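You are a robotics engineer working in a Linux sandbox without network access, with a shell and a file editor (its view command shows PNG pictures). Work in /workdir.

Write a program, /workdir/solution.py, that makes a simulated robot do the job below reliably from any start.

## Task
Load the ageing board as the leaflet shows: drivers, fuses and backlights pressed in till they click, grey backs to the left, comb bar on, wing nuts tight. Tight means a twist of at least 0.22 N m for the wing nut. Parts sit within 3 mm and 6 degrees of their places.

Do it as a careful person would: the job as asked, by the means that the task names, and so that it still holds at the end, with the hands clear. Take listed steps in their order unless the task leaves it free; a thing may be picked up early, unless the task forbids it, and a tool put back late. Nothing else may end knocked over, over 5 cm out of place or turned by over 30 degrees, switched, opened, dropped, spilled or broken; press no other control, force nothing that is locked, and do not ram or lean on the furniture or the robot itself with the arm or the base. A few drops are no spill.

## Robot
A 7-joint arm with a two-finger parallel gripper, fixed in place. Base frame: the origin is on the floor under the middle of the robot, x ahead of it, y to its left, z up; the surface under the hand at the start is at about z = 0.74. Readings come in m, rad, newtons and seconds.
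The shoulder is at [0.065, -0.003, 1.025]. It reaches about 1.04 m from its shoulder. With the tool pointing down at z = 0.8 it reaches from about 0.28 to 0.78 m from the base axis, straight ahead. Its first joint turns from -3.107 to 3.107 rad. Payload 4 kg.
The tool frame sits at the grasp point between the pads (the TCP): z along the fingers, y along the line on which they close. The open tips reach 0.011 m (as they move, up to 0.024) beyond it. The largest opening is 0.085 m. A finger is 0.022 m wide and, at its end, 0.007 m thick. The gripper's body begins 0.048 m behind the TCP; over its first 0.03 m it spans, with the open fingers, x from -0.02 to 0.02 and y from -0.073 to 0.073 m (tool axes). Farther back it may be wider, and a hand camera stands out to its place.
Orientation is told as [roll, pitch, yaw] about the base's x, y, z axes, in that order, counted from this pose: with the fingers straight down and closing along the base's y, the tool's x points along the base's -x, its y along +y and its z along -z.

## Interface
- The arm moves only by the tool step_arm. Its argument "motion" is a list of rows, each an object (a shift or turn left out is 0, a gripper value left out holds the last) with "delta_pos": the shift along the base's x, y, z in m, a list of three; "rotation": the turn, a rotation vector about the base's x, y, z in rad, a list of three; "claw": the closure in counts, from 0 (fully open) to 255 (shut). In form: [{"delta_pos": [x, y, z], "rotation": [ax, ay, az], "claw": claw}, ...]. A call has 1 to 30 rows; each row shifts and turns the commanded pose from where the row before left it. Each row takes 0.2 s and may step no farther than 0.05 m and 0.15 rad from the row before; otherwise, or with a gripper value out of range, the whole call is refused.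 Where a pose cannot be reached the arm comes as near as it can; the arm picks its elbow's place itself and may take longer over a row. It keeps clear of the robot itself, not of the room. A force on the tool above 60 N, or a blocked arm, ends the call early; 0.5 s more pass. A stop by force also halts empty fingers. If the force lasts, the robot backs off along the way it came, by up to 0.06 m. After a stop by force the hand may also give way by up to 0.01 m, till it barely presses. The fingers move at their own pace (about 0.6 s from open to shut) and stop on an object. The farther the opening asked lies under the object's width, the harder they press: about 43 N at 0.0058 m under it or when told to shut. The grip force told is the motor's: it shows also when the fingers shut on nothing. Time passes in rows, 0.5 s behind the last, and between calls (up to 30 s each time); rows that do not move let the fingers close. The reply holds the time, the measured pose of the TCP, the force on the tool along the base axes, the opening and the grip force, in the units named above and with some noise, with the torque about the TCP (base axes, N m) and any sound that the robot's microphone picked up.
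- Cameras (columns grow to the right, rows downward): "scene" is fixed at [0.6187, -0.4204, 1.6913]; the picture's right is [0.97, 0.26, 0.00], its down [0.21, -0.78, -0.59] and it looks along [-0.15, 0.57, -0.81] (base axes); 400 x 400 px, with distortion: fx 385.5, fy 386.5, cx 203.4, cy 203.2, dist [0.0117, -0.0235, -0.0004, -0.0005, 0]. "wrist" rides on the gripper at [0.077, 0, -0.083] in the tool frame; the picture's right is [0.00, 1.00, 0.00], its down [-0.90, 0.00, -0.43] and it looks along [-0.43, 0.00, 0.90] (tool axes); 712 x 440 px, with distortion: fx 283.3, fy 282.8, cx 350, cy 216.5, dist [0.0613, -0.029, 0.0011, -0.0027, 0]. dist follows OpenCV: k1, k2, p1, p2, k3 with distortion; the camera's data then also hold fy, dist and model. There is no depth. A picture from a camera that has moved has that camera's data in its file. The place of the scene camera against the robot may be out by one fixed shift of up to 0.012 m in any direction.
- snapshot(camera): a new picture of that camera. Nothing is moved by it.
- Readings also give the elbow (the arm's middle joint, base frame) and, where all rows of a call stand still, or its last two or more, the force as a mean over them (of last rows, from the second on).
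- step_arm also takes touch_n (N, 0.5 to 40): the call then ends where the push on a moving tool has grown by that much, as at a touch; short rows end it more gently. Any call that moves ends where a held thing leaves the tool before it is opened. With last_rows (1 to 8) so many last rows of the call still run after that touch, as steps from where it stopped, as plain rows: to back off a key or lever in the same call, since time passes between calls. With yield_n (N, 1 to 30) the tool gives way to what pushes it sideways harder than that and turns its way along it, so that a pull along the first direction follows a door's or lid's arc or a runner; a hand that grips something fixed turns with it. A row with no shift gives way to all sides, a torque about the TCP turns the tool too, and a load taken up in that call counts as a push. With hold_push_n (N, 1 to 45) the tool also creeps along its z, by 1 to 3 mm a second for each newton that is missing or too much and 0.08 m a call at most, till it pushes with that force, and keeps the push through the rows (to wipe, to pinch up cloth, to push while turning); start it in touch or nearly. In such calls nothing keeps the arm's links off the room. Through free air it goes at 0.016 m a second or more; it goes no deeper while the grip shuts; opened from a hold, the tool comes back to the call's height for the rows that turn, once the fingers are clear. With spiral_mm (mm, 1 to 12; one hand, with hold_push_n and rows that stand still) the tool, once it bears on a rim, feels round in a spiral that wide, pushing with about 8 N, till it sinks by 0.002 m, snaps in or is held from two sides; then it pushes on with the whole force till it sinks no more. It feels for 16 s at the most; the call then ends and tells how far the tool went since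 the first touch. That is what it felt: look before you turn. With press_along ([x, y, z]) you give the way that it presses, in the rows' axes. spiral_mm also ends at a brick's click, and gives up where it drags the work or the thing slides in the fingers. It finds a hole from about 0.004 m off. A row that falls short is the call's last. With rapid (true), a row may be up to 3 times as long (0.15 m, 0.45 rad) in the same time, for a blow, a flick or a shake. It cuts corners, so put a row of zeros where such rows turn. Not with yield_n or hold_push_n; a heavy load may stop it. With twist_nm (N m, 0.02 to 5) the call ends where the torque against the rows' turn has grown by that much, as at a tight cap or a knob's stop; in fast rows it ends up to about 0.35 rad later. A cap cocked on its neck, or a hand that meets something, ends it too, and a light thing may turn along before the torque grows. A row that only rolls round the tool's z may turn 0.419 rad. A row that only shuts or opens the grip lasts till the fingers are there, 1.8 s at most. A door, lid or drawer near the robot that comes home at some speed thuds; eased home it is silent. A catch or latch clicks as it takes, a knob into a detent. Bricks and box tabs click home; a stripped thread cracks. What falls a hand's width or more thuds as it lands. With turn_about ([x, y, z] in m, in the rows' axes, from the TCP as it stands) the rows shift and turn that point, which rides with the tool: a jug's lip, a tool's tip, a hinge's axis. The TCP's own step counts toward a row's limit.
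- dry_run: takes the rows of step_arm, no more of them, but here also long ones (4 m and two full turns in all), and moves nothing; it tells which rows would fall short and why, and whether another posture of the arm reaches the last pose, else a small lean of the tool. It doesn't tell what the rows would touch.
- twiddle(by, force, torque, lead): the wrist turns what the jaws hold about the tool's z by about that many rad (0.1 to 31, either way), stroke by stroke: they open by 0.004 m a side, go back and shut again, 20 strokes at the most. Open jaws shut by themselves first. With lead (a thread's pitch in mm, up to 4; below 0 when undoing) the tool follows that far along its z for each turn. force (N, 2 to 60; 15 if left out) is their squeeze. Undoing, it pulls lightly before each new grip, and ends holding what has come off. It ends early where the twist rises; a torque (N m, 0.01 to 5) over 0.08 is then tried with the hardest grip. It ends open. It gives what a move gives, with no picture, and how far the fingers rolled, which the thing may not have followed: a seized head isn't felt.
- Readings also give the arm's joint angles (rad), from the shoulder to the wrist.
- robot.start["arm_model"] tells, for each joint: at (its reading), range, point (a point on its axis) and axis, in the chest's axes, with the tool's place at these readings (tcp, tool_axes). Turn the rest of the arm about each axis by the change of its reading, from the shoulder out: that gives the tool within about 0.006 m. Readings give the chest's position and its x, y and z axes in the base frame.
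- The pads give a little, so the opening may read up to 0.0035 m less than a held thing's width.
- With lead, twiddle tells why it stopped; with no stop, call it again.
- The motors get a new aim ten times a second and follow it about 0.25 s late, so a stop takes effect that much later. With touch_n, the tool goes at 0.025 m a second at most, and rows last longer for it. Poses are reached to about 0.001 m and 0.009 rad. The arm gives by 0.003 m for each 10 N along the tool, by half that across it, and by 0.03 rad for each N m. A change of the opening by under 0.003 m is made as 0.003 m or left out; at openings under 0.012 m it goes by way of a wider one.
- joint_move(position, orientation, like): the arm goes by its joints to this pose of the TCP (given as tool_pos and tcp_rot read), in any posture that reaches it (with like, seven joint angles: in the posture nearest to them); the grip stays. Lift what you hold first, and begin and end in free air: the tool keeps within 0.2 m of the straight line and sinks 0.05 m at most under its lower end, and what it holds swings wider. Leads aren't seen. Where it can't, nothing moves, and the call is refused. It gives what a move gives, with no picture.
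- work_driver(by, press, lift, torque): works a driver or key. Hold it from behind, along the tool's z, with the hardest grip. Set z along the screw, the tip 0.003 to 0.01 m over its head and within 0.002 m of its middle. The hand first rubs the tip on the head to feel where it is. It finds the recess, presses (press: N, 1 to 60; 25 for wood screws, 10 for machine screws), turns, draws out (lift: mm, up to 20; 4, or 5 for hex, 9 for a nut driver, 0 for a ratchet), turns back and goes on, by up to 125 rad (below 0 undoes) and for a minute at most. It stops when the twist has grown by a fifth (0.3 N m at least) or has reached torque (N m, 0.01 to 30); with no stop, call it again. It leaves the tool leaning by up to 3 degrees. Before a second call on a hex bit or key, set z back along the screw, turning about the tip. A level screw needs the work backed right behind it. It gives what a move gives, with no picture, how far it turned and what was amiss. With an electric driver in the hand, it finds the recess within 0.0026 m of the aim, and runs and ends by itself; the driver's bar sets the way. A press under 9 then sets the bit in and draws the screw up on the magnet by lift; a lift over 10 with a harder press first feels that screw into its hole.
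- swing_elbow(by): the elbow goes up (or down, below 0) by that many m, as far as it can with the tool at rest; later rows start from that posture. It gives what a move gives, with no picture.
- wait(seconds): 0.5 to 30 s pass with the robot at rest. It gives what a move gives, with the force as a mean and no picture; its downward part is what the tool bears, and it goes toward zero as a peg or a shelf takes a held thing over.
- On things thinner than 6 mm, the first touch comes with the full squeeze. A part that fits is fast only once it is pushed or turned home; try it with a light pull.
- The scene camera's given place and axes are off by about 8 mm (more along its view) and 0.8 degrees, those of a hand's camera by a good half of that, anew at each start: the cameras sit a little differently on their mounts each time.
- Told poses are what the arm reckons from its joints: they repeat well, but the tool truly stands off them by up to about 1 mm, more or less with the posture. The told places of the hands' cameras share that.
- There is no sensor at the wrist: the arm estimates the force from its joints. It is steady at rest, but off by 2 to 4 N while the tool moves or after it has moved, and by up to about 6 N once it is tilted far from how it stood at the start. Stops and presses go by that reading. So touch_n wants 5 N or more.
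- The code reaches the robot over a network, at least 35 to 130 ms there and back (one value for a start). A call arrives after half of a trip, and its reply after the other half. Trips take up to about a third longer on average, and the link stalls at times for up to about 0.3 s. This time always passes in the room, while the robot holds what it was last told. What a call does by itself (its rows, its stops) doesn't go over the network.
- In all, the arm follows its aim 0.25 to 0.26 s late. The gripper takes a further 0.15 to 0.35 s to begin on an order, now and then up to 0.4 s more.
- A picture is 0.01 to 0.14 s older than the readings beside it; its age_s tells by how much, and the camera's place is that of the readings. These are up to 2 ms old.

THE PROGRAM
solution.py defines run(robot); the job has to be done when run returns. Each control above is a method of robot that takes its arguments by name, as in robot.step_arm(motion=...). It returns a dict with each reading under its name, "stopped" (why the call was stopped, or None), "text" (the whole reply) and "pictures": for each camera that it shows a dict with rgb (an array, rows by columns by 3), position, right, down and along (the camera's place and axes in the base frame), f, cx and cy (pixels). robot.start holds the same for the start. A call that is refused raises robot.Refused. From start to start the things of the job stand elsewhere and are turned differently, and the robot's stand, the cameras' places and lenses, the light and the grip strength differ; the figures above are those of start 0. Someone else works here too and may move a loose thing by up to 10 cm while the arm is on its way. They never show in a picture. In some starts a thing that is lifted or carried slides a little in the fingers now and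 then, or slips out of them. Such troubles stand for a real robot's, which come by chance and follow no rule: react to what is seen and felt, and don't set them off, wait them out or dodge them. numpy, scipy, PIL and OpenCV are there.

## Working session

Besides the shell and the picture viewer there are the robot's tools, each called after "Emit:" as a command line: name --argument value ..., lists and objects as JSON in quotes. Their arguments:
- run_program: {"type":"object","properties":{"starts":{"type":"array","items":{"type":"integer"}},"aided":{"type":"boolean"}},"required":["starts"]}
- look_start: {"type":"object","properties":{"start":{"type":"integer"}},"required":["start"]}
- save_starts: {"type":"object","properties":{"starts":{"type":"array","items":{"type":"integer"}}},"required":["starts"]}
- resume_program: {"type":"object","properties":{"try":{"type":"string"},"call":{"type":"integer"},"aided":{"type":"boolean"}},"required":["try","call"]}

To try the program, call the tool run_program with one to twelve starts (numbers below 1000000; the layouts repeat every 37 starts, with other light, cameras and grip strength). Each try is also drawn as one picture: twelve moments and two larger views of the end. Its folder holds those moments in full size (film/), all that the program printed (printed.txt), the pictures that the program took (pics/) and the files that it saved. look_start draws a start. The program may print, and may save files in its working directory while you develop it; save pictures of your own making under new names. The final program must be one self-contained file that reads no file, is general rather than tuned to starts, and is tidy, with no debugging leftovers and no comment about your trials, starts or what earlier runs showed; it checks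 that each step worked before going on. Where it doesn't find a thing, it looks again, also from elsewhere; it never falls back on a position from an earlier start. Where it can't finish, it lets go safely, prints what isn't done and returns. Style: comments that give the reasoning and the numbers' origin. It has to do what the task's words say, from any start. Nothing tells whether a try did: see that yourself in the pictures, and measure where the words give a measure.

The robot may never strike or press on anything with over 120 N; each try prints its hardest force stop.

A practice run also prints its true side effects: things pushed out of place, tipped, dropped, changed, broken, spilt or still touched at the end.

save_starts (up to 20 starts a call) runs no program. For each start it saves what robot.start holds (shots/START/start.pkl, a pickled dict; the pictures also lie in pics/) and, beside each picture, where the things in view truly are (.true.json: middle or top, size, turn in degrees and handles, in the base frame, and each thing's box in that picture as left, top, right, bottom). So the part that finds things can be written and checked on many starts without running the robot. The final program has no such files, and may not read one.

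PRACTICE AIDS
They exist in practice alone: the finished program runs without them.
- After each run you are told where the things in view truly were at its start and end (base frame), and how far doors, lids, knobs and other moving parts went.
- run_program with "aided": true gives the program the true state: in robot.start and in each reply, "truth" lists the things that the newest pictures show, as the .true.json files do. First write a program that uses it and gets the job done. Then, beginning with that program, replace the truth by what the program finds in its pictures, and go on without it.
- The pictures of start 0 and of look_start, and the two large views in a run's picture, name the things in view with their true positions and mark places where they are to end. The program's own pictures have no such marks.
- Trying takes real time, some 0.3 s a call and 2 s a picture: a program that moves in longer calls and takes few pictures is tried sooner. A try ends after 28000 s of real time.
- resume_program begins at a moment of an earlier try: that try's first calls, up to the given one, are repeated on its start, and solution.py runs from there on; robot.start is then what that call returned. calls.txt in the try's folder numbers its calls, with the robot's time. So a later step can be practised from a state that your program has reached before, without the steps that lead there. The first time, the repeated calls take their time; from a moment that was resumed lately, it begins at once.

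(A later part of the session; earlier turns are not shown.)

```bash
cd /workdir; cat src/60_plan.py
```

```text
# ---------------------------------------------------------------- ways and grasps

HOVER = 0.035       # the hand takes its last picture this far over a grasp


class Mover:
    """Takes the hand, and what it holds, from pose to pose without touching anything."""

    def __init__(self, arm, bench):
        self.arm, self.bench = arm, bench

    def possible(self, pose, hand, obstacles, strain=0.6):
        """Whether the arm reaches the pose without much strain, and it and `hand` are clear there."""
        kinematics = self.arm.kinematics
        return (kinematics.strain(pose.p, pose.R) < strain
                and not (hand.at(pose) + kinematics.forearm(pose)).meets(obstacles))

    def accessible(self, pose, hand, obstacles):
        """Whether the pose is possible, and the arm is also long enough to come down to it over the tallest part."""
        return self.possible(pose, hand, obstacles) and self.possible(pose.raised(0.1), hand, obstacles, 1.5)

    def ways(self, start, goal, hand, floor, strain=2.5):
        """Sweeps from over the start to over the goal that go no higher than they must, nor lower than
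        `floor` over the table. They keep 12 mm from all that is known, and from a layer of 22 mm on the
        table, where someone may have put something. Nothing overhangs, so higher is always clear too."""
        obstacles = (self.bench.obstacles(margin=0) + self.bench.layer(22)).grown(12 * MM)
        start, goal = (p.raised(max(0, self.bench.table + floor - p.p[2])) for p in (start, goal))
        for bulge in (0, -0.08, 0.08, -0.16, 0.16):
            poses = sweep(start, goal, bulge)
            lifts = [bisect.bisect(range(40), False, key=lambda cm: not hand.at(p.raised(cm / 100)).meets(obstacles))
                     if hand.at(p).meets(obstacles) else 0 for p in poses]
            # The arm lags by over a row and cuts corners, so it rises three poses early and sinks as late.
            poses = [p.raised(cm / 100) for p, cm in zip(poses, maximum_filter1d(lifts, 7))]
            if not strain or all(self.possible(p, hand, obstacles, strain) for p in poses[::-2]):
                yield poses

    def best_way(self, start, goal, hand, load, **options):
        """The first way there is, or, with a part in the hand, the one on which a fall does least harm:
        the further it falls the further it bounces, in among the fixtures or over the table's edge."""
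        def harm(way):
            points = np.array([pose(load.p[0]) for pose in way])
            fall, among = points[:, 2] - self.bench.table, self.bench.height_under(points) > self.bench.table
            return (fall + 0.1 * among + 10 * np.maximum(0.04 + 0.6 * fall - self.bench.inland(points), 0)).sum()

        for floor in (0, 0.15, 0.3):
            ways = self.ways(start, goal, hand + load, floor, **options)
            if way := min(ways, key=harm, default=None) if len(load.p) else next(ways, None):
                return way
        return None

    def route(self, start, goal, hand, load):
        """The ways to take one after the other, or None. If there is no direct way, the hand goes by way
        of an easy pose half way round. On the way there the strain only gets less."""
        if way := self.best_way(start, goal, hand, load):
            return [way]
        out = level(level(start.p) + level(goal.p))
        easy = Pose(0.5 * out + UP * (self.bench.table + 0.12), hand_axes(out))
        ways = [self.best_way(start, easy, hand, load, strain=None), self.best_way(easy, goal, hand, load)]
        return None if None in ways else ways

    def unwind(self):
        """Goes by the joints into an easy posture, high over everything. With the hand leaning
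        50 degrees out there the wrist is nearly straight, so it can flip back without a wide swing."""
        arm, out = self.arm, level(self.arm.aim.p)
        arm.climb(self.bench.table + 0.35)
        pose = Pose(0.7 * out + UP * (self.bench.table + 0.42), hand_axes(out, 50 * DEG))
        arm.joint_move(pose, arm.joints)
        arm.joint_move(pose, arm.kinematics.angles(pose.p, pose.R))

    def go(self, goal, opening=None, load=Boxes.around()):
        arm = self.arm
        arm.raise_elbow()
        if arm.twisted:
            self.unwind()
        ways = self.route(arm.aim, goal, hand_boxes(arm.width) + hand_boxes(opening or arm.width), load)
        if ways is None:
            raise Trouble("there is no clear way for the hand")
        for way in ways:
            if way[0].p[2] > arm.aim.p[2] + MM:
                arm.move(way[0])
            for leg in np.array_split(np.arange(1, len(way)), (len(way) + 10) // 12):
                arm.move(*(way[k] for k in leg), opening=opening)
                arm.raise_elbow()
        if arm.aim.p[2] > goal.p[2] + 2 * MM:
            arm.move(goal, step=0.03)

    def rise(self):
        """Draws the fingers up from where they are, by more than the deepest holder's 25 mm."""
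        self.arm.move(backed(self.arm.aim, HOVER), step=0.013)

    def tip_poses(self, place, part=None):
        """The poses, the easiest first, with the shut finger tips on a place (a pose) of the part."""
        obstacles = self.bench.obstacles(part)
        for lean, yaws in ((0, (0, 90, 180, 270)), *((lean, range(15, 360, 30)) for lean in (0, 25, -25, 45))):
            tools = [tips_at(hand_axes(heading(bearing(place.y) + yaw * DEG), lean * DEG), place.p) for yaw in yaws]
            for tool in sorted(tools, key=lambda t: self.arm.kinematics.strain(t.p, t.R)):
                if self.accessible(tool.raised(2 * MM), hand_boxes(MM), obstacles):
                    yield tool

    def lower_tips(self, tool, scope):
        """Lowers the shut finger tips from `scope` above the pose to `scope` below it. Returns how far
        above it they met something."""
        self.go(tool.raised(scope + 0.01), MM)
        return self.arm.lower(tool.p[2] - scope, 7) - scope

    def touch(self, place, scope, part=None):
        for tool in self.tip_poses(place, part):
            return self.lower_tips(tool, scope)
        raise Trouble("there is no room for the finger tips")


# hand: the tool's pose in the part's frame. axis: the part's direction that closing turns square to
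# the pads. opening: of the fingers before and after the grip. depth: how far inside its rim the
# worse pad bears on the part. settling: how the part moves when the fingers close; `hand` holds after that.
Grasp = namedtuple("Grasp", "cost hand axis width opening depth settling", defaults=[Pose()])
SHAKY = 20                              # the cost of a grasp that fails as often as not
LEANS = np.arange(-40, 66, 5) * DEG     # with more the camera (below 0) or the wrist would touch the table
SHIFTS = [(aside, up) for aside in (0, -4, 4, -8, 8, -12, 12) for up in (0, 2.5, 5)] + [(0, 8), (-6, 8), (6, 8)]


def closing_lines(kind, pose, axis):
    """The lines to close along for a grip, each with the part's direction that ends up on it, and
    how far the part is askew then. A slight tilt is ignored. A part with thin edges that has
    rolled over onto one of them is also taken with level fingers, and friction holds it askew."""
    for own in np.unique(np.round([s * twin.R @ axis for twin in kind.twins for s in (1, -1)], 6) + 0.0, axis=0):
        y = pose.R @ own
        if abs(y[2]) < np.sin(50 * DEG):
            yield y if abs(y[2]) > 0.08 else level(y), own, 0
        if axis is EX and kind in (NUT, CARD) and 0.08 < abs(y[2]) < 0.5:
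            yield level(y), level(y) @ pose.R, y[2]


def pad_depth(kind, faces, hand, width):
    """How far inside its rim the worse pad bears on its face of the part. It is 0 if that is
    under 1.5 mm, where a pad rides over the edge, or if more of the hand touches the part."""
    seen, boxes = hand.inv(), hand_boxes(width)
    depth = min(np.minimum(11 * MM - np.abs(x), tip_reach(width) - z).max(initial=0)
                for x, _, z in (seen(face).T for face in faces))
    part = kind.boxes.at(seen)
    bad = (depth < 1.5 * MM or boxes[FINGERS].grown(-0.7 * MM * EY).meets(part)
           or boxes[BEHIND].meets(part.grown(2 * MM)))
    return 0 if bad else depth


def grasps_of(kind, pose, floor, grips, shifts):
    """The grasps of a part that lies in this pose on a top at the height `floor`: each grip at
    each lean, and shifted aside and upwards by each pair of `shifts` (mm)."""
    for rank, (axis, thickness, point, bite) in enumerate(grips):
        centre = pose(point)
        bite = min(bite, centre[2] - floor - 0.6 * MM)
        for y, square, skew in closing_lines(kind, pose, axis):
            width = np.ptp(kind.corners @ square) if skew else thickness
            across = (kind.shell - point) @ square
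            faces = [kind.shell[np.abs(across - side * width / 2) < 0.7 * MM] for side in (1, -1)]
            for lean in LEANS:
                R = hand_axes(np.cross(y, -UP), lean)
                R = turn(turn_onto(R[:, 1], y)) @ R
                # A leaning pad (22 mm wide) holds with its lower corner, which goes `bite` deep.
                sin = abs(np.sin(lean))
                x = max(0, 11 * MM - bite * sin) * min(1, 2 * sin)
                reach = (bite - (11 * MM - x) * sin) / np.cos(lean)
                tool = pose_with(R, [-np.sign(lean) * x, 0, tip_reach(width) - reach], centre)
                ways = np.array([level(np.cross(y, UP)), rising(tool)]) * MM
                for aside, up in shifts:
                    hand = pose.inv() @ tool.shifted([aside, up] @ ways)
                    depth = pad_depth(kind, faces, hand, width)
                    if depth:
                        cost = 0.8 * min(rank, 2) + 4 * skew ** 2 + (3.5 * MM / depth) ** 2 + 0.08 * (abs(aside) + up)
                        # A nut on its side rolls on its hub, and a wing dives under a pad that is not well past it.
                        cost += SHAKY * (kind is NUT and abs(pose.z[2]) < 0.35 and depth < (3.1 if skew else 4.5) * MM)
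                        yield Grasp(cost, hand, square, width, max(width + 5.5 * MM, 14 * MM), depth)


@functools.cache
def resting_grasps(kind, way):
    return list(grasps_of(kind, kind.resting(kind.lies[way], np.zeros(3)), 0, kind.grips, SHIFTS[:15]))


def laying(tool, floor):
    """The tool's poses for laying down the bar when it stands on end with its top in the fingers. It
    turns between the pads, while the hand comes upright. The arc is 15 per cent wider than high, so that
    the foot is drawn along and never jammed."""
    (yaw, lean, _), pads = stance(tool), UP * (tip_reach(24 * MM) - 5 * MM)
    height = tool(pads)[2] - floor - 9 * MM
    return [pose_with(hand_axes(heading(yaw), lean * np.cos(angle)), pads,
                      tool(pads) - height * (1.15 * np.sin(angle) * level(tool.z) + (1 - np.cos(angle)) * UP))
            for angle in np.linspace(0, np.pi / 2, 15)]


class Planner:
    """Finds how to take a part and where to put it, so that it gets to its slot in the end.

    The fingers close along a level line, and the hand leans about that line. A part that lies
    on its side is taken with a lean one way and stood up with a lean the other way. If that
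    cannot be done in one go, the part is first put on a free spot or in an empty holder.
    """

    REGRASP = 1.5       # the cost of one more grasp; a hand that leans by 70 degrees costs as much
    DETOUR = 2          # the cost of carrying the part a metre further

    def __init__(self, mover, part, home, without=()):
        self.mover, self.bench, self.part, self.kind, self.home = mover, mover.bench, part, part.kind, home
        self.obstacles = self.bench.obstacles(part, *without)

    def spots(self):
        return self.bench.free_spots(self.part, self.home.p)

    def works(self, grasp, pose):
        """Whether the hand can be in this grasp of the part at this pose, and can rise from there."""
        tool, hand = pose @ grasp.hand, hand_boxes(grasp.opening) + hand_boxes(grasp.width)
        return (self.mover.possible(tool, hand, self.obstacles)
                and not hand.at(backed(tool, 0.015)).meets(self.obstacles)
                and self.mover.possible(backed(tool, 0.035).raised(0.065), hand, self.obstacles, 1.5))

    def efforts(self, grasps, poses):
        """For each pose of the part and each grasp a quick figure that is least with the fingers down
        and the arm at ease; infinite if it is out of the question."""
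        axes, points = np.array([g.hand.R for g in grasps]), np.array([g.hand.p for g in grasps])
        corners = np.array([g.hand(hand_boxes(g.opening)[LOWEST].corners().reshape(-1, 3)) for g in grasps])
        efforts = np.full((len(poses), len(grasps)), np.inf)
        for row, pose in zip(efforts, poses):
            x, y, z = (pose.R[2] @ axes).T
            lean = np.arctan2(x, -z)
            k = np.flatnonzero((np.abs(y) < 0.77) & (np.abs(lean - LEANS.mean()) < 58 * DEG))
            k = k[(corners[k] @ pose.R[2]).min(1) + pose.p[2] > self.bench.table]
            if len(k):
                strain = self.mover.arm.kinematics.strain(pose(points[k]), pose.R @ axes[k])
                row[k] = np.where(strain < 0.6, lean[k] ** 2 + 8 * y[k] ** 2 + 2 * strain, np.inf)
        return efforts

    def fitting_cost(self, grasp):
        """A part that is held less than 5 mm deep turns between the pads when it is pressed in. A thin
        one that is held aslant has only the pads' corners on it, and needs 8 mm."""
        upright = -grasp.hand.z[2]
        if upright < np.cos(self.kind.slant):
            return np.inf
        return 6 * (self.kind.clicks and grasp.depth < (8 if grasp.width < 10 * MM and upright < 0.9 else 5) * MM)

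    def stages(self):
        """Where the part can be put in between: the pose it then rests in, the number of that way
        of lying, and the poses to let it go in, each with a cost."""
        kind = self.kind
        for spot, (way, rest) in itertools.product(self.spots, enumerate(kind.rests)):
            upright = rest[2, 2] > 0.99
            if kind is NUT and rest[2, 1] > 0.99:       # on its hub alone it would roll onto a wing
                continue
            # A nut tips over only at 44 degrees, so it falls onto its foot from 28.
            tilts = {0: 0} if kind is not NUT else {0: 0, 15: 0.2, 28: 0.6} if upright else {0: 1}
            tilts.update({-tilt: cost for tilt, cost in tilts.items()})
            for yaw in range(0, 360 // len(kind.twins) if upright else 360, 30):
                R = turn(UP * (bearing(spot) + yaw * DEG)) @ rest
                # Where the finger tips stand out under the part, it may fall the last 3 mm.
                yield kind.resting(R, spot), way, [(kind.resting(R @ turn(EX * tilt * DEG), spot + 3 * MM * UP), cost)
                                                   for tilt, cost in tilts.items()]
        for pose in self.bench.empty_holders(self.part):
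            yield pose, len(kind.lies) - 1, [(pose, 0.5)]

    def search(self, first, own, stages):
        """The cheapest way home by the stages from the first pose, which has its `own` grasps: the way's cost,
        its first grasp and the pose that this leads to. The costs are the quick figures; only the grasps
        of the way that looks best are tested in full."""
        kind, home = self.kind, len(stages) + 1
        if not own:
            return np.inf, None, None
        sets = [own] + [resting_grasps(kind, way) for way in range(len(kind.lies) * bool(stages))]
        grasps, owner = sum(sets, []), np.repeat(np.arange(len(sets)), [len(s) for s in sets])
        starts = [first] + [rest for rest, _, _ in stages]
        take = self.efforts(grasps, starts) + [g.cost for g in grasps]
        take[owner != np.array([[0]] + [[way + 1] for _, way, _ in stages])] = np.inf
        # Each end is a pose to take the part to, the number of the start that follows, and a cost.
        ends = [(self.home @ twin, home, 0) for twin in kind.twins]
        ends += [(pose @ twin, k + 1, cost + self.REGRASP) for k, (_, _, releases) in enumerate(stages)
                 for pose, cost in releases for twin in kind.twins]
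        # As a last resort a part that is propped up goes to a free spot as it is, and lies down there.
        if stages and not self.bench.laid_flat(kind, starts[0]) and not self.part.seated:
            ends += [(kind.resting(turn(UP * yaw * DEG) @ starts[0].R, spot).raised(4 * MM), home, 15)
                     for spot in self.spots if span(spot - starts[0].p) > 0.04 for yaw in range(0, 360, 60)]
        poses, following, costs = zip(*ends)
        detours = [span(pose.p - starts[0].p) + span(pose.p - self.home.p) - span(starts[0].p - self.home.p)
                   for pose in poses]
        leave = self.efforts(grasps, poses) + (costs + self.DETOUR * np.array(detours))[:, None]
        leave[:len(kind.twins)] += [self.fitting_cost(grasp) for grasp in grasps]
        works = functools.cache(lambda g, pose: self.works(grasps[g], pose))
        while True:
            value = np.append(np.full(home, np.inf), 0)
            for _ in range(4 if stages else 1):
                onward = leave + value[list(following), None]
                value[:home] = (take + onward.min(0)).min(1)
            if value[0] == np.inf:
                return np.inf, None, None
            start, steps = 0, []
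            while start != home and len(steps) < 4:
                best = (take[start] + onward.min(0)).argmin()
                end = onward[:, best].argmin()
                # Each grasp between these two poses that is found wanting is struck out.
                for g in np.argsort(take[start] + leave[end]):
                    if np.isinf(take[start, g] + leave[end, g]):
                        break
                    if not works(g, starts[start]):
                        take[start, g] = np.inf
                    elif not works(g, poses[end]):
                        leave[end, g] = np.inf
                    else:
                        break
                steps.append(np.isfinite(take[start, best] + leave[end, best]) and (grasps[best], poses[end]))
                start = following[end]
            if all(steps):
                return value[0], *steps[0]

    def grasps(self, grips, shifts, chance):
        """The grasps that work where the part lies. `chance` (0 or more) shuffles their costs by that much,
        so that one that has failed is not tried for ever."""
        pose, floor = self.part.pose, self.bench.under(self.part.middle)[2]
        return [grasp._replace(cost=grasp.cost + chance * np.random.random())
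                for grasp in grasps_of(self.kind, pose, floor, grips, shifts) if self.works(grasp, pose)]

    def plan(self, chance):
        """The next grasp and the pose to take the part to, or None. The search widens till it finds a cheap way."""
        kind, pose = self.kind, self.part.pose
        if kind is BAR and pose.z[2] < abs(pose.y[2]):
            return self.righting(chance)
        for grips, shifts, staged, cheap in ((kind.grips, SHIFTS[:2], False, 2.5), (kind.grips, SHIFTS, True, 9),
                                             (kind.grips + kind.spare_grips, SHIFTS, True, np.inf)):
            stages = list(self.stages()) if staged else []
            cost, grasp, end = self.search(pose, self.grasps(grips, shifts, chance), stages)
            if cost < cheap:
                wide = grasp._replace(opening=max(grasp.opening, grasp.width + 10 * MM))
                return wide if self.works(wide, pose) and self.works(wide, end) else grasp, end
        return self.pinching(chance) if kind is CARD and abs(pose.x[2]) > 0.55 else None

    def pinching(self, chance):
        """A plan for a backlight that leans on something with a long edge down, or None. Level fingers reach
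        down to that edge and stand it up as they close. Above 30 degrees it slides on the pads for that."""
        pose, floor = self.part.pose, self.bench.under(self.part.middle)
        upright = CARD.resting(turn(turn_onto(pose.y, level(pose.y))) @ pose.R, floor)
        grips = in_metres([(EY, 3, (-13 * np.sign(pose.x[2]), 0, z), 4.5) for z in (76, 46, 17)])
        opening, settling = np.ptp(pose(CARD.corners) @ upright.y) + 6 * MM, pose.inv() @ upright
        grasps = [grasp._replace(cost=grasp.cost + chance * np.random.random(), opening=opening, settling=settling)
                  for grasp in grasps_of(CARD, upright, floor[2], grips, [s for s in SHIFTS if not s[1]])]
        _, grasp, end = self.search(upright, [g for g in grasps if self.works(g, upright)], list(self.stages()))
        return grasp and (grasp, end)

    def righting(self, chance):
        """For a bar that has fallen and is not top side up: a grasp, and a pose on the free strip before
        the board from which it gets top side up; or None. From its side it is turned till it leans by 45
        degrees, and falls the rest, since it tips at 60. The hand cannot get under it to roll it off its
        back, so then it goes end over end."""
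        pose, bench, ends = self.part.pose, self.bench, []
        on_side = abs(pose.y[2]) > abs(pose.z[2])
        for y, x, twin, sign in itertools.product((-140, -160, -120, -180, -200), (0, -60, 60, -120, 120),
                                                  BAR.twins, (1, -1)):
            flat = bench.board @ flat_pose(mm(x, y, -BOARD_HEIGHT)) @ twin
            room = BAR.boxes.at(flat).grown(mm(40, 8, -2))
            if not room.meets(self.obstacles) and bench.inland(room.corners()).min() > 0.015:
                ends.append(BAR.resting(flat.R @ turn(EX * sign * 45 * DEG), flat.p) if on_side else
                            BAR.resting(flat.R @ turn(EY * sign * 85 * DEG), flat(mm(sign * 165, 0, 0))))
        grips = [(UP, 14, (0, 0, 7), -5)] if on_side else [(EY, 24, (x, 0, 7), 6) for x in (-135, 135)]
        tries = [(grasp.cost - 3 * down + k / len(ends), grasp, end)
                 for grasp in self.grasps(in_metres(grips), SHIFTS[:3], chance)
                 for k, end in enumerate(ends) if (down := -end.R[2] @ grasp.hand.z) > 0.2]
        for _, grasp, end in sorted(tries, key=lambda t: t[0]):
            tools = [end @ grasp.hand] if on_side else laying(end @ grasp.hand, bench.table)
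            hand, load = hand_boxes(grasp.opening), BAR.boxes.at(grasp.hand.inv()).grown(6 * MM)
            if (all(self.mover.possible(tool, hand, self.obstacles, 1.5) for tool in [tools[0].raised(0.06)] + tools)
                    and self.mover.route(backed(pose @ grasp.hand, HOVER), tools[0].raised(0.04), hand, load)):
                return grasp, end
        return None

    def blocker(self):
        """A tube that stands in the way of every plan, or None. Far out the hand has to lean, and
        cannot get at a part behind the tubes."""
        tubes = [p for p in self.bench.parts if p.kind is TUBE and p is not self.part and p.pose and not p.fitted]
        tubes.sort(key=lambda tube: span(tube.middle - self.part.middle))
        for some in [[tube] for tube in tubes] + [tubes] * (len(tubes) > 1):
            if Planner(self.mover, self.part, self.home, some).plan(0):
                return some[0]
        return None

    # Where a part cannot be gripped, it is pushed with the shut finger tips. Such a push is given as the
    # tool's pose at its start and a shift.

    def openness(self, point):
        """The share of the directions in which the fingers could close on the part at the point."""
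        width = min(2 * self.kind.radius, 0.04) + 6 * MM
        hand, near = hand_boxes(width), self.obstacles.near(point, 0.3)

        def clear(yaw, lean):
            tips = point + UP * (1.5 * MM + 11 * MM * np.sin(lean))
            tool = pose_with(hand_axes(heading(yaw), lean), UP * tip_reach(width), tips)
            return self.mover.possible(tool, hand, near)

        return np.mean([any(clear((yaw + back) * DEG, lean * DEG) for lean in (0, 25, 45) for back in (0, 180))
                        for yaw in range(0, 180, 20)])

    def escapes(self):
        """Level shifts, the best first, that take the part to where the hand has more room, or at least
        towards the open table."""
        kind, bench, middle = self.kind, self.bench, self.part.middle
        solid = (bench.known(self.part) + bench.tops()).near(middle, kind.radius + 0.15).grown(-1.5 * MM)
        points, shifts = self.part.pose(kind.shell[::12]), {}
        brink = min(bench.inland(points).min(), 0.05)       # it comes no nearer to the table's edge than this
        for way in map(heading, np.arange(0, 360, 15) * DEG):
            # It slides till more of it runs into something; a little further, that may turn it aside.
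            free = next((d for d in np.arange(0, 0.12, 3 * MM)
                         if solid.holds(points + d * way).sum() > solid.holds(points).sum() + 2), 0.12)
            for distance in {min(free + 0.01, limit) for limit in (0.02, 0.04, 0.07, 0.12)}:
                end = bench.under(middle + min(distance, free) * way)
                if free > 4 * MM and bench.inland(points + distance * way).min() > brink:
                    shifts[self.openness(end) - 2 * min((span(end - spot) for spot in self.spots), default=0)
                           - 0.3 * self.part.in_vain(way, end) + 0.05 * np.random.random()] = distance * way
        return [shifts[worth] for worth in sorted(shifts, reverse=True)]

    def pushers(self, way, point):
        """Tool axes, the most upright first, for a push along `way` from near the point. A flat side of
        the tips faces the part. The hand may lean any way, but over the part by 50 degrees at most, or
        it would jam it."""
        tilts = [heading(side * DEG) * lean * DEG for lean in range(12, 61, 12) for side in range(0, 360, 15)]
        upright = [hand_axes(heading(bearing(way) + yaw * DEG)) for yaw in (0, 90, 180, 270)]
        axes = upright + [turn(tilt) @ R for tilt in tilts for R in upright]
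        tools = [tips_at(R, point) for R in axes if R[:, 2] @ way > np.tan(50 * DEG) * R[2, 2]]
        strains = self.mover.arm.kinematics.strain(np.array([t.p for t in tools]), np.array([t.R for t in tools]))
        near = self.obstacles.near(point, 0.4)
        return [t.R for t, strain in zip(tools, strains) if strain < 0.6 and not hand_boxes(MM).at(t).meets(near)]

    def shove(self):
        """A level push that takes the part clear, or None. One through its middle turns it least."""
        kind, pose, middle, hand = self.kind, self.part.pose, self.part.middle, hand_boxes(MM)
        if self.part.seated or kind is TUBE and pose.tilt < 15 * DEG:
            return None
        body, corners = kind.boxes.at(pose).grown(2 * MM), pose(kind.corners)
        # The tips go as high as they must to pass over things. If they catch little of the part they may ride over it.
        levels = corners[:, 2].min() + mm(1, 5, 12, 26)
        catch = np.digitize(corners[:, 2].max() - levels, mm(1.5, 4))
        tries = [(k + 6 * abs(aside) - 30 * grade, shift, aside, levels[catch == grade])
                 for k, shift in enumerate(self.escapes()) for aside in (0, 1, -1) for grade in set(catch) - {0}]
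        for _, shift, aside, heights in sorted(tries, key=lambda t: t[0]):
            way = unit(shift)
            tips = middle * [1, 1, 0] + 0.4 * aside * kind.radius * np.cross(UP, way)
            behind = tips + way * (((corners - middle) @ way).min() - 8 * MM) + UP * (heights[-1] + 2 * MM)
            for R, z in itertools.product(self.pushers(way, behind)[:40], heights):
                tool = tips_at(R, tips + UP * z)
                back = bisect.bisect(range(250), False,
                                     key=lambda n: not hand.at(tool.shifted(-n * MM * way)).meets(body))
                tool = tool.shifted(-back * MM * way)
                if back and all(self.mover.accessible(tool.shifted(some).raised(2 * MM), hand, self.obstacles)
                                for some in np.linspace(0, shift, 10)):
                    return tool, shift
        return None
```

```bash
cd /workdir; cat src/80_job.py
```

```text
# ---------------------------------------------------------------- the job

class Job:
    CLEAR = 0.016       # a held part's foot is this far over its socket or stud for the last picture

    def __init__(self, robot):
        self.arm, self.bench = Arm(robot), Bench()
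        self.mover = Mover(self.arm, self.bench)
        self.eyes = Eyes(self.mover)
        self.undone = ["the whole job"]
        # The part in the hand, its grasp and its pose in the tool frame; where it and the tool were at first.
        self.part = self.grasp = self.held = self.origin = self.first_tool = None

    # Taking and leaving parts.

    def pick(self, part, grasp, least):
        """Takes the part if a last picture bears out at least the given share of its outline."""
        arm, kind = self.arm, part.kind
        for _ in range(2):
            hover = backed(part.pose @ grasp.settling @ grasp.hand, HOVER)
            # The bar's place along its length shows only at an end, so the camera goes over one.
            aside = hover.shifted(level(hover.x) * 0.075).raised(0.02)
            if kind is BAR and self.mover.possible(aside, hand_boxes(grasp.opening), self.bench.obstacles()):
                hover = aside
            self.mover.go(hover, grasp.opening)
            pose, share = self.eyes.refit(self.eyes.shoot(), part)
            moved = np.linalg.norm(pose(kind.middle) - part.middle)
            if share < least or moved > 0.015:
                raise Trouble(f"the {kind.name} is not where it was")
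            part.pose = pose
            if moved < 3 * MM:
                break
        pose = part.pose @ grasp.settling
        tool = pose @ grasp.hand
        if span(backed(tool, HOVER).p - arm.aim.p) > 0.01:
            self.mover.go(backed(tool, HOVER))
        arm.move(backed(tool, HOVER - 0.01))
        # For a thin part that lies flat every tenth of a mm counts, so the tips go down till they touch.
        gap = hand_boxes(grasp.opening)[FINGERS].at(tool).corners()[..., 2].min() - self.bench.under(part.middle)[2]
        further = gap + 2 * MM if gap < 3 * MM and grasp.depth < 6 * MM else 0
        if arm.lower(tool.p[2] - further, 7 if further else 12, rising(tool)) > further + 2.5 * MM:
            raise Trouble(f"something keeps the fingers off the {kind.name}")
        arm.grip(grasp.width - 8 * MM)      # the full force, but not the travel to wedge a part under a pad
        # Closing centres the part between the pads and squares it to them.
        held = arm.pose.inv() @ pose
        centre = held(grasp.hand([0, 0, tip_reach(grasp.width)]))
        held = held.turned(turn_onto(held.R @ grasp.axis, EY), centre).shifted(-EY * centre[1])
        self.part, self.grasp, self.held, self.origin, self.first_tool = part, grasp, held, pose, arm.pose
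        part.doubt(pose)
        self.check_grip()
        self.mover.rise()
        self.check_grip()

    def check_grip(self):
        if abs(self.arm.width - self.grasp.width) > min(2.5 * MM, self.grasp.width / 2):
            raise Trouble(f"the {self.part.kind.name} is not in the fingers as it should be")

    def carry(self, pose):
        """Brings the held part to the pose."""
        self.mover.go(pose @ self.held.inv(), load=self.part.kind.boxes.at(self.held).grown(2 * MM))
        self.check_grip()

    def let_go(self, pose):
        """Opens the fingers and lifts them off the part, which is now at the pose."""
        self.arm.ease_off()
        self.arm.grip(self.grasp.opening)
        self.part.pose, self.part = pose, None
        self.mover.rise()

    def sink(self, tool, slack):
        """Lowers the held part till it rests. Where it catches more than `slack` over the tool's pose,
        on a holder's rim, a stud's top or the shoulder under its thread, it feels round for the hole."""
        above = np.inf
        while True:
            before, above = above, self.arm.lower(tool.p[2] - 7 * MM, 7) - 7 * MM
            self.check_grip()
            if above < slack or above > before - 2 * MM:
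                return above < slack
            self.arm.press(10, spiral_mm=3)

    def check_hold(self, pressed=False):
        """Takes a picture, and reads from it how the part now sits in the hand."""
        view, before = self.eyes.shoot(), self.held
        self.held = self.eyes.in_hand(view, self.part.kind, before, self.first_tool, pressed)
        for flip in self.part.kind.flips[1:]:
            if np.linalg.norm(turn_between(self.held.R, before.R @ flip.R)) < 1:
                self.origin = self.origin @ flip
                raise Trouble(f"the {self.part.kind.name} is the other way round")
        return view

    def set_down(self, pose):
        """Puts the held part down at the pose, by feel. A holder's mouth can be 25 mm above that.
        A part that has sunk into a holder is placed by it; any other has to be looked at again."""
        part = self.part
        self.carry(pose.raised(0.04))
        self.check_hold()
        tool = pose @ self.held.inv()
        self.arm.move(tool.raised(0.032))
        sunk = self.sink(tool, 4 * MM)
        self.let_go(pose)
        part.measured = False
        if not (sunk and any(np.allclose(pose.p, holder.p) for holder in self.bench.empty_holders(part))):
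            part.doubt(pose)

    def lay_down(self, pose):
        """Stands the held bar on end in the pose, by feel, and lays it down from there."""
        arm, bar = self.arm, self.part
        self.carry(pose.raised(0.03))
        if not 2 * MM < arm.lower(arm.aim.p[2] - 0.045, 5) < 0.03:
            raise Trouble("the comb bar does not hang in the fingers as it should")
        try:
            arm.move(*laying(arm.aim, self.bench.table))
        finally:        # it has turned in the grip, so it cannot be taken back
            self.let_go(pose)
            bar.doubt(flat_pose(self.bench.under(pose.p - 0.19 * level(pose.z)), bearing(pose.z)))

    def shove(self, part, tool, shift):
        """Pushes a part with the shut finger tips. They feel for the top that it lies on, to stay just over
        it. They go slowly, since a part that is pinched against something shoots away."""
        arm = self.arm
        part.pushes.append((part.middle, unit(shift)))
        self.mover.lower_tips(tool, 1.5 * MM)
        arm.ease_off()
        part.doubt(part.pose.shifted(shift * [1, 1, 0]))
        if arm.rows(arm.path([arm.aim.shifted(shift)], 2.5 * MM), touch_n=10):
            arm.aim = arm.pose
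        arm.move(arm.aim.shifted(-3 * MM * unit(shift)))
        self.mover.rise()

    def put_aside(self, tube):
        """Stands a tube that is in the way on the table, with room for the hand all round it."""
        for spot in self.bench.free_spots(tube, tube.middle, 0.1):
            if step := Planner(self.mover, tube, flat_pose(spot)).plan(0):
                try:
                    self.pick(tube, step[0], 0.58)
                    self.set_down(step[1])
                except Trouble:
                    self.recover(tube)
                return self.eyes.find(tube)
        return False

    def recover(self, part):
        """Frees the hand after a trouble. A part that it still holds goes back where it came from."""
        arm, bench, part = self.arm, self.bench, self.part or part
        arm.ease_off()
        if self.part:
            now = arm.pose @ self.held
            if lifted := np.linalg.norm(now.p - self.origin.p) > 5 * MM:
                arm.grip(0)
            if lifted and arm.width > 1.5 * MM:
                self.grasp = self.grasp._replace(width=arm.width, opening=max(self.grasp.opening, arm.width + 6 * MM))
                return self.set_down(self.origin)
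            part.doubt(part.kind.resting(now.R, bench.under(now(part.kind.middle))) if lifted else self.origin)
            self.part = None
            arm.grip(max(self.grasp.opening, arm.width + 6 * MM))
        elif part.pose:
            part.doubt(part.pose)
        self.mover.rise()

    # Fitting parts.

    def line_up(self, slot, home, pressed):
        """Holds the part just over its slot, by a picture of both. Returns the tool's pose for the
        part's being home."""
        self.carry(home.raised(slot.depth + self.CLEAR))
        view = self.check_hold(pressed)
        board = self.eyes.board_near(view, slot, slot.kind.boxes.at(self.arm.pose @ self.held))
        tool = board @ self.bench.board.inv() @ home @ self.held.inv()
        self.arm.move(tool.raised(slot.depth + self.CLEAR / 2))
        return tool

    def enter(self, tool, slot):
        """Lowers the part into its socket or onto its stud; if it lands on the rim, it feels round.
        Returns whether it got past the rim."""
        arm, rim = self.arm, tool.p[2] + slot.depth - 0.8 * MM
        arm.lower(max(tool.p[2], rim - 9 * MM), 8)
        self.check_grip()
        if arm.pose.p[2] > rim:
            arm.press(12, spiral_mm=3)
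        return arm.pose.p[2] < rim

    def plug(self, tool, slot):
        """Pushes harder step by step till the part clicks. Before the last steps it feels round, in case
        the part stands on the rim after all. Returns whether the part is in its socket, clicked or not."""
        self.enter(tool, slot)
        for force in (20, 28, 35, None, 25, 35):
            self.check_grip()
            if force:
                self.arm.push(force)
            else:
                self.arm.ease_off()
                self.arm.press(12, spiral_mm=3)
            if self.clicked():
                return True
            off = self.arm.pose.p - tool.p
            if span(off) > 4 * MM or off[2] < -4 * MM:      # beside the socket, or the part turns in the grip
                return False
        return off[2] < slot.depth - 0.8 * MM

    def clicked(self):
        return "snap" in self.arm.sounds or "click" in self.arm.sounds

    def push_home(self, part):
        """Above 36 N a part slides in the grip, so a stiffer one is pushed with the shut finger tips.
        They go on pushing only while they stay on its top."""
        arm, top = self.arm, part.pose @ flat_pose(UP * part.kind.corners[:, 2].max())
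        self.mover.touch(top, 8 * MM, part)
        for force in (20, 30, 38, 45, 51):      # a fit takes up to 45 N, and the reading may be 6 N too high
            arm.push(force)
            off = arm.pose.p - top.p - UP * tip_reach(0)
            if self.clicked() or span(off) > 4 * MM or off[2] < -1.5 * MM:
                break
        arm.ease_off()
        self.mover.rise()

    def slide_on(self, tool, slot):
        """A tube or the bar goes down the studs till it rests."""
        if not self.sink(tool, 12 * MM):     # the part may have slid in the grip by 6 mm, and the bar catch 5 mm up
            return False
        if slot.kind is BAR:
            # One end may still sit on a stud's shoulder, 3 mm high; a wiggle under a light push frees it.
            sizes, rates = np.array([[1.5 * MM, 1.5 * MM, 0, 0, 0, 0.012], [1, 1.5, 0, 0, 0, 2.5]])
            wiggle = [self.arm.aim.nudged(sizes * np.sin(rates * t)) for t in np.linspace(0, 4 * np.pi, 29)[1:]]
            self.arm.press(5, self.arm.path(wiggle))
            self.arm.press(10)
        return True

    def start_thread(self, tool, slot):
        """Gives the nut its first turn as it is held, with a light push, as far as the wrist goes. It may
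        be held off its middle, so the hand goes round the nut's axis and not its own."""
        arm = self.arm
        if not self.enter(tool, slot):
            return False
        angles = np.arange(0, -2.6 - arm.joints[6], -0.14)
        arm.press(6, [arm.STILL] + arm.path(arm.aim.turned(UP * angle, arm.aim(self.held.p)) for angle in angles))
        self.check_grip()
        return True

    def run_down(self, nut, home):
        """Screws the nut down in half turns till it is tight. The pads take its 16 mm hub, with the
        wings between them so that it cannot slip; opened to 48 mm they pass round the wings."""
        arm, hub, wide = self.arm, 16 * MM, 48 * MM
        last = bearing(home.p) - 60 * DEG       # the hand's yaw at the end of each stroke
        height, stroke = nut.pose.p[2] - home.p[2], (bearing(nut.pose.x) - last - 0.1) % np.pi + 0.1
        for count in range(24):     # about 12 are needed
            height -= PITCH * stroke / (2 * np.pi)
            tool = Pose(home.p + UP * (max(height, 0) + 3.5 * MM + tip_reach(hub)), hand_axes(heading(last + stroke)))
            if count:
                arm.roll(np.pi, 0.4)
            else:
                self.mover.go(tool.raised(0.025), wide)
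            arm.move(tool, step=0.015)
            arm.grip(0)
            try:
                if abs(arm.width - hub) > 3 * MM:
                    raise Trouble("the wing nut is not on its stud")
                while (left := wrap(stance(arm.aim)[0] - last - 1) + 1) > 0.05:
                    if arm.roll(-left, twist_nm=0.3) and self.tighten():
                        return
            finally:
                arm.grip(wide)
            stroke = wrap(stance(arm.aim)[0] - last) + np.pi
        raise Trouble("the wing nut does not get tight")

    def tighten(self):
        """Turns on in small steps and reads the twist at rest after each. The readings have no true zero,
        so they count from those of the last dozen strokes, when the nut ran free. They scatter by 0.1 N m,
        so the mean of three has to lie nearly three times that over the 0.22 N m that count as tight."""
        arm, zero = self.arm, np.median(self.arm.twists[-60:])
        for step in range(1, 26):
            arm.rows(arm.roll_rows(-0.04, 0.05) + [arm.STILL] * 2)
            twist = np.mean(arm.twists[-3:]) - zero
            if step >= 3 and twist > 0.5:
                return True
            if step >= 5 and twist < 0.15:      # the stop was only noise
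                break
        return False

    def insert(self, slot, home):
        """Gets the held part into its socket or onto its stud, and lets go of it."""
        arm = self.arm
        method = {TUBE: self.slide_on, BAR: self.slide_on, NUT: self.start_thread}.get(slot.kind, self.plug)
        for tries in range(3):
            tool = self.line_up(slot, home, tries > 0)
            if method(tool, slot):
                now = arm.pose @ self.held
                return self.let_go(Pose([*home.p[:2], now.p[2]], now.R) if slot.kind is NUT else home)
            arm.ease_off()
            slid = arm.pose.p[2] - tool.p[2] - slot.depth
            if slot.kind is CARD and abs(slid) < 7 * MM:        # it stands on the rim, which tells where its foot is
                self.held = arm.pose.inv() @ (arm.pose @ self.held).raised(-slid)
            arm.move(arm.aim.raised(tool.p[2] + slot.depth + self.CLEAR - arm.aim.p[2]), step=0.01)
        raise Trouble(f"the {slot.name} does not go in")

    def is_down(self, part, home):
        """Whether a part in its slot needs no more pushing. A shoulder or a backlight can hold an
        end of the bar up by 3 to 5 mm, which a touch beside each stud shows."""
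        if part.kind is not BAR:
            return self.clicked() or not part.kind.clicks
        heights = []
        for x in STUDS:
            heights.append(self.mover.touch(home @ flat_pose(mm(0.8 * x, 0, 14)), 8 * MM, part))
            self.mover.rise()
        return np.abs(heights).max() < 1.6 * MM

    def secure(self, part, slot, home):
        """Sees to it that a part in its slot is tight or all the way down, and is still there with the hand off it."""
        if part.kind is NUT:
            self.run_down(part, home)
            return self.mover.rise()
        if part.kind.clicks and not self.clicked():
            self.push_home(part)
        if not self.is_down(part, home):
            raise Trouble(f"the {slot.name} is not all the way down")
        if not self.eyes.confirm(part):
            raise Trouble(f"the {slot.name} has not stayed in its place")

    def advance(self, part, slot, chance, stir):
        """Takes the part one step on its way to the slot. Returns whether it is there now."""
        home = self.bench.board @ slot.pose
        off, slack = part.middle - home(part.kind.middle), slot.depth if part.kind is NUT else 3 * MM
        inside = span(off) < 3 * MM and part.pose.tilt < 6 * DEG and off[2] < slack
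        if not (inside and self.is_down(part, home)):
            planner = Planner(self.mover, part, home)
            step = planner.plan(chance)
            if step is None and (tube := planner.blocker()) and self.put_aside(tube):
                return False
            low = part.middle[2] < self.bench.table + 0.05      # from higher up a push would make it fall
            poor = step is None or low and (stir or step[0].cost > SHAKY and len(part.pushes) < 3)
            if poor and (push := planner.shove()):
                self.shove(part, *push)
                return False
            if step is None:
                raise Trouble(f"the {slot.name} cannot be gripped where it lies")
            grasp, goal = step
            self.arm.sounds = ""
            self.pick(part, grasp, 0.35 if chance else 0.58)       # after a trouble its pose is fresh
            if not np.allclose(goal.p, home.p):
                (self.lay_down if part.kind is BAR and abs(goal.x[2]) > 0.9 else self.set_down)(goal)
                return False
            self.insert(slot, goal)
        self.secure(part, slot, home)
        return True

    def load(self, slot):
        """Brings a part of the right kind and colour to the slot, starting afresh after each trouble.
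        Returns whether that worked."""
        spare = [p for p in self.bench.parts if (p.kind, p.colour, p.fitted) == (slot.kind, slot.colour, False)]
        if not spare:
            raise Trouble(f"there is no part for the {slot.name}")
        part, troubles, upset = min(spare, key=lambda p: (p.given_up, p.pose is None)), 0, False
        self.arm.sounds = ""
        for step in range(1, 31):
            try:
                # A part that gives much trouble, or gets no nearer to its slot, is shifted first.
                stir = upset and troubles == 5 or step % 10 == 0
                if upset:
                    self.recover(part)
                upset = False
                if troubles > 7 or part.pose is None and not self.eyes.find(part):
                    break
                if self.advance(part, slot, 0.5 * troubles, stir):
                    part.fitted = True
                    self.undone.remove(slot.name)
                    return True
            except TROUBLES as trouble:
                print(f"At the {slot.name}: {trouble}.")
                troubles, upset = troubles + 1, True
        if upset:
            self.recover(part)
        part.given_up += 1
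        return False

    def work(self):
        self.eyes.survey()
        slots = leaflet_steps(self.bench.zone_colours)
        self.undone = [slot.name for slot in slots]
        for part in self.bench.parts:
            with contextlib.suppress(*TROUBLES):        # it is looked for again when its turn comes
                self.eyes.find(part)
        for _, waiting in itertools.groupby(slots, key=lambda slot: slot.kind):
            # A part that has fallen in among its like may come free only when they are gone.
            for _ in range(2):
                waiting = [slot for slot in waiting if not self.load(slot)]
            if waiting:
                raise Trouble(f"the {waiting[0].name} could not be fitted")

    def put_back(self):
        """A part that is still held goes back where it came from; failing that, it is lowered till it touches."""
        with contextlib.suppress(Trouble):
            if self.part:
                self.recover(self.part)
        if self.part:
            self.arm.lower(self.bench.table, 7)
            self.let_go(self.arm.pose @ self.held)

    def withdraw(self):
        self.arm.climb(self.bench.table + 0.25)


def run(robot):
    job = Job(robot)
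    for step in (job.work, job.put_back, job.withdraw):
        try:
            step()
        except Exception as trouble:        # whatever it is, the hand still has to let go and get clear
            print(f"Stopped: {trouble}.")
    print("Not done: " + ", ".join(job.undone) if job.undone else "The board is loaded.")
```

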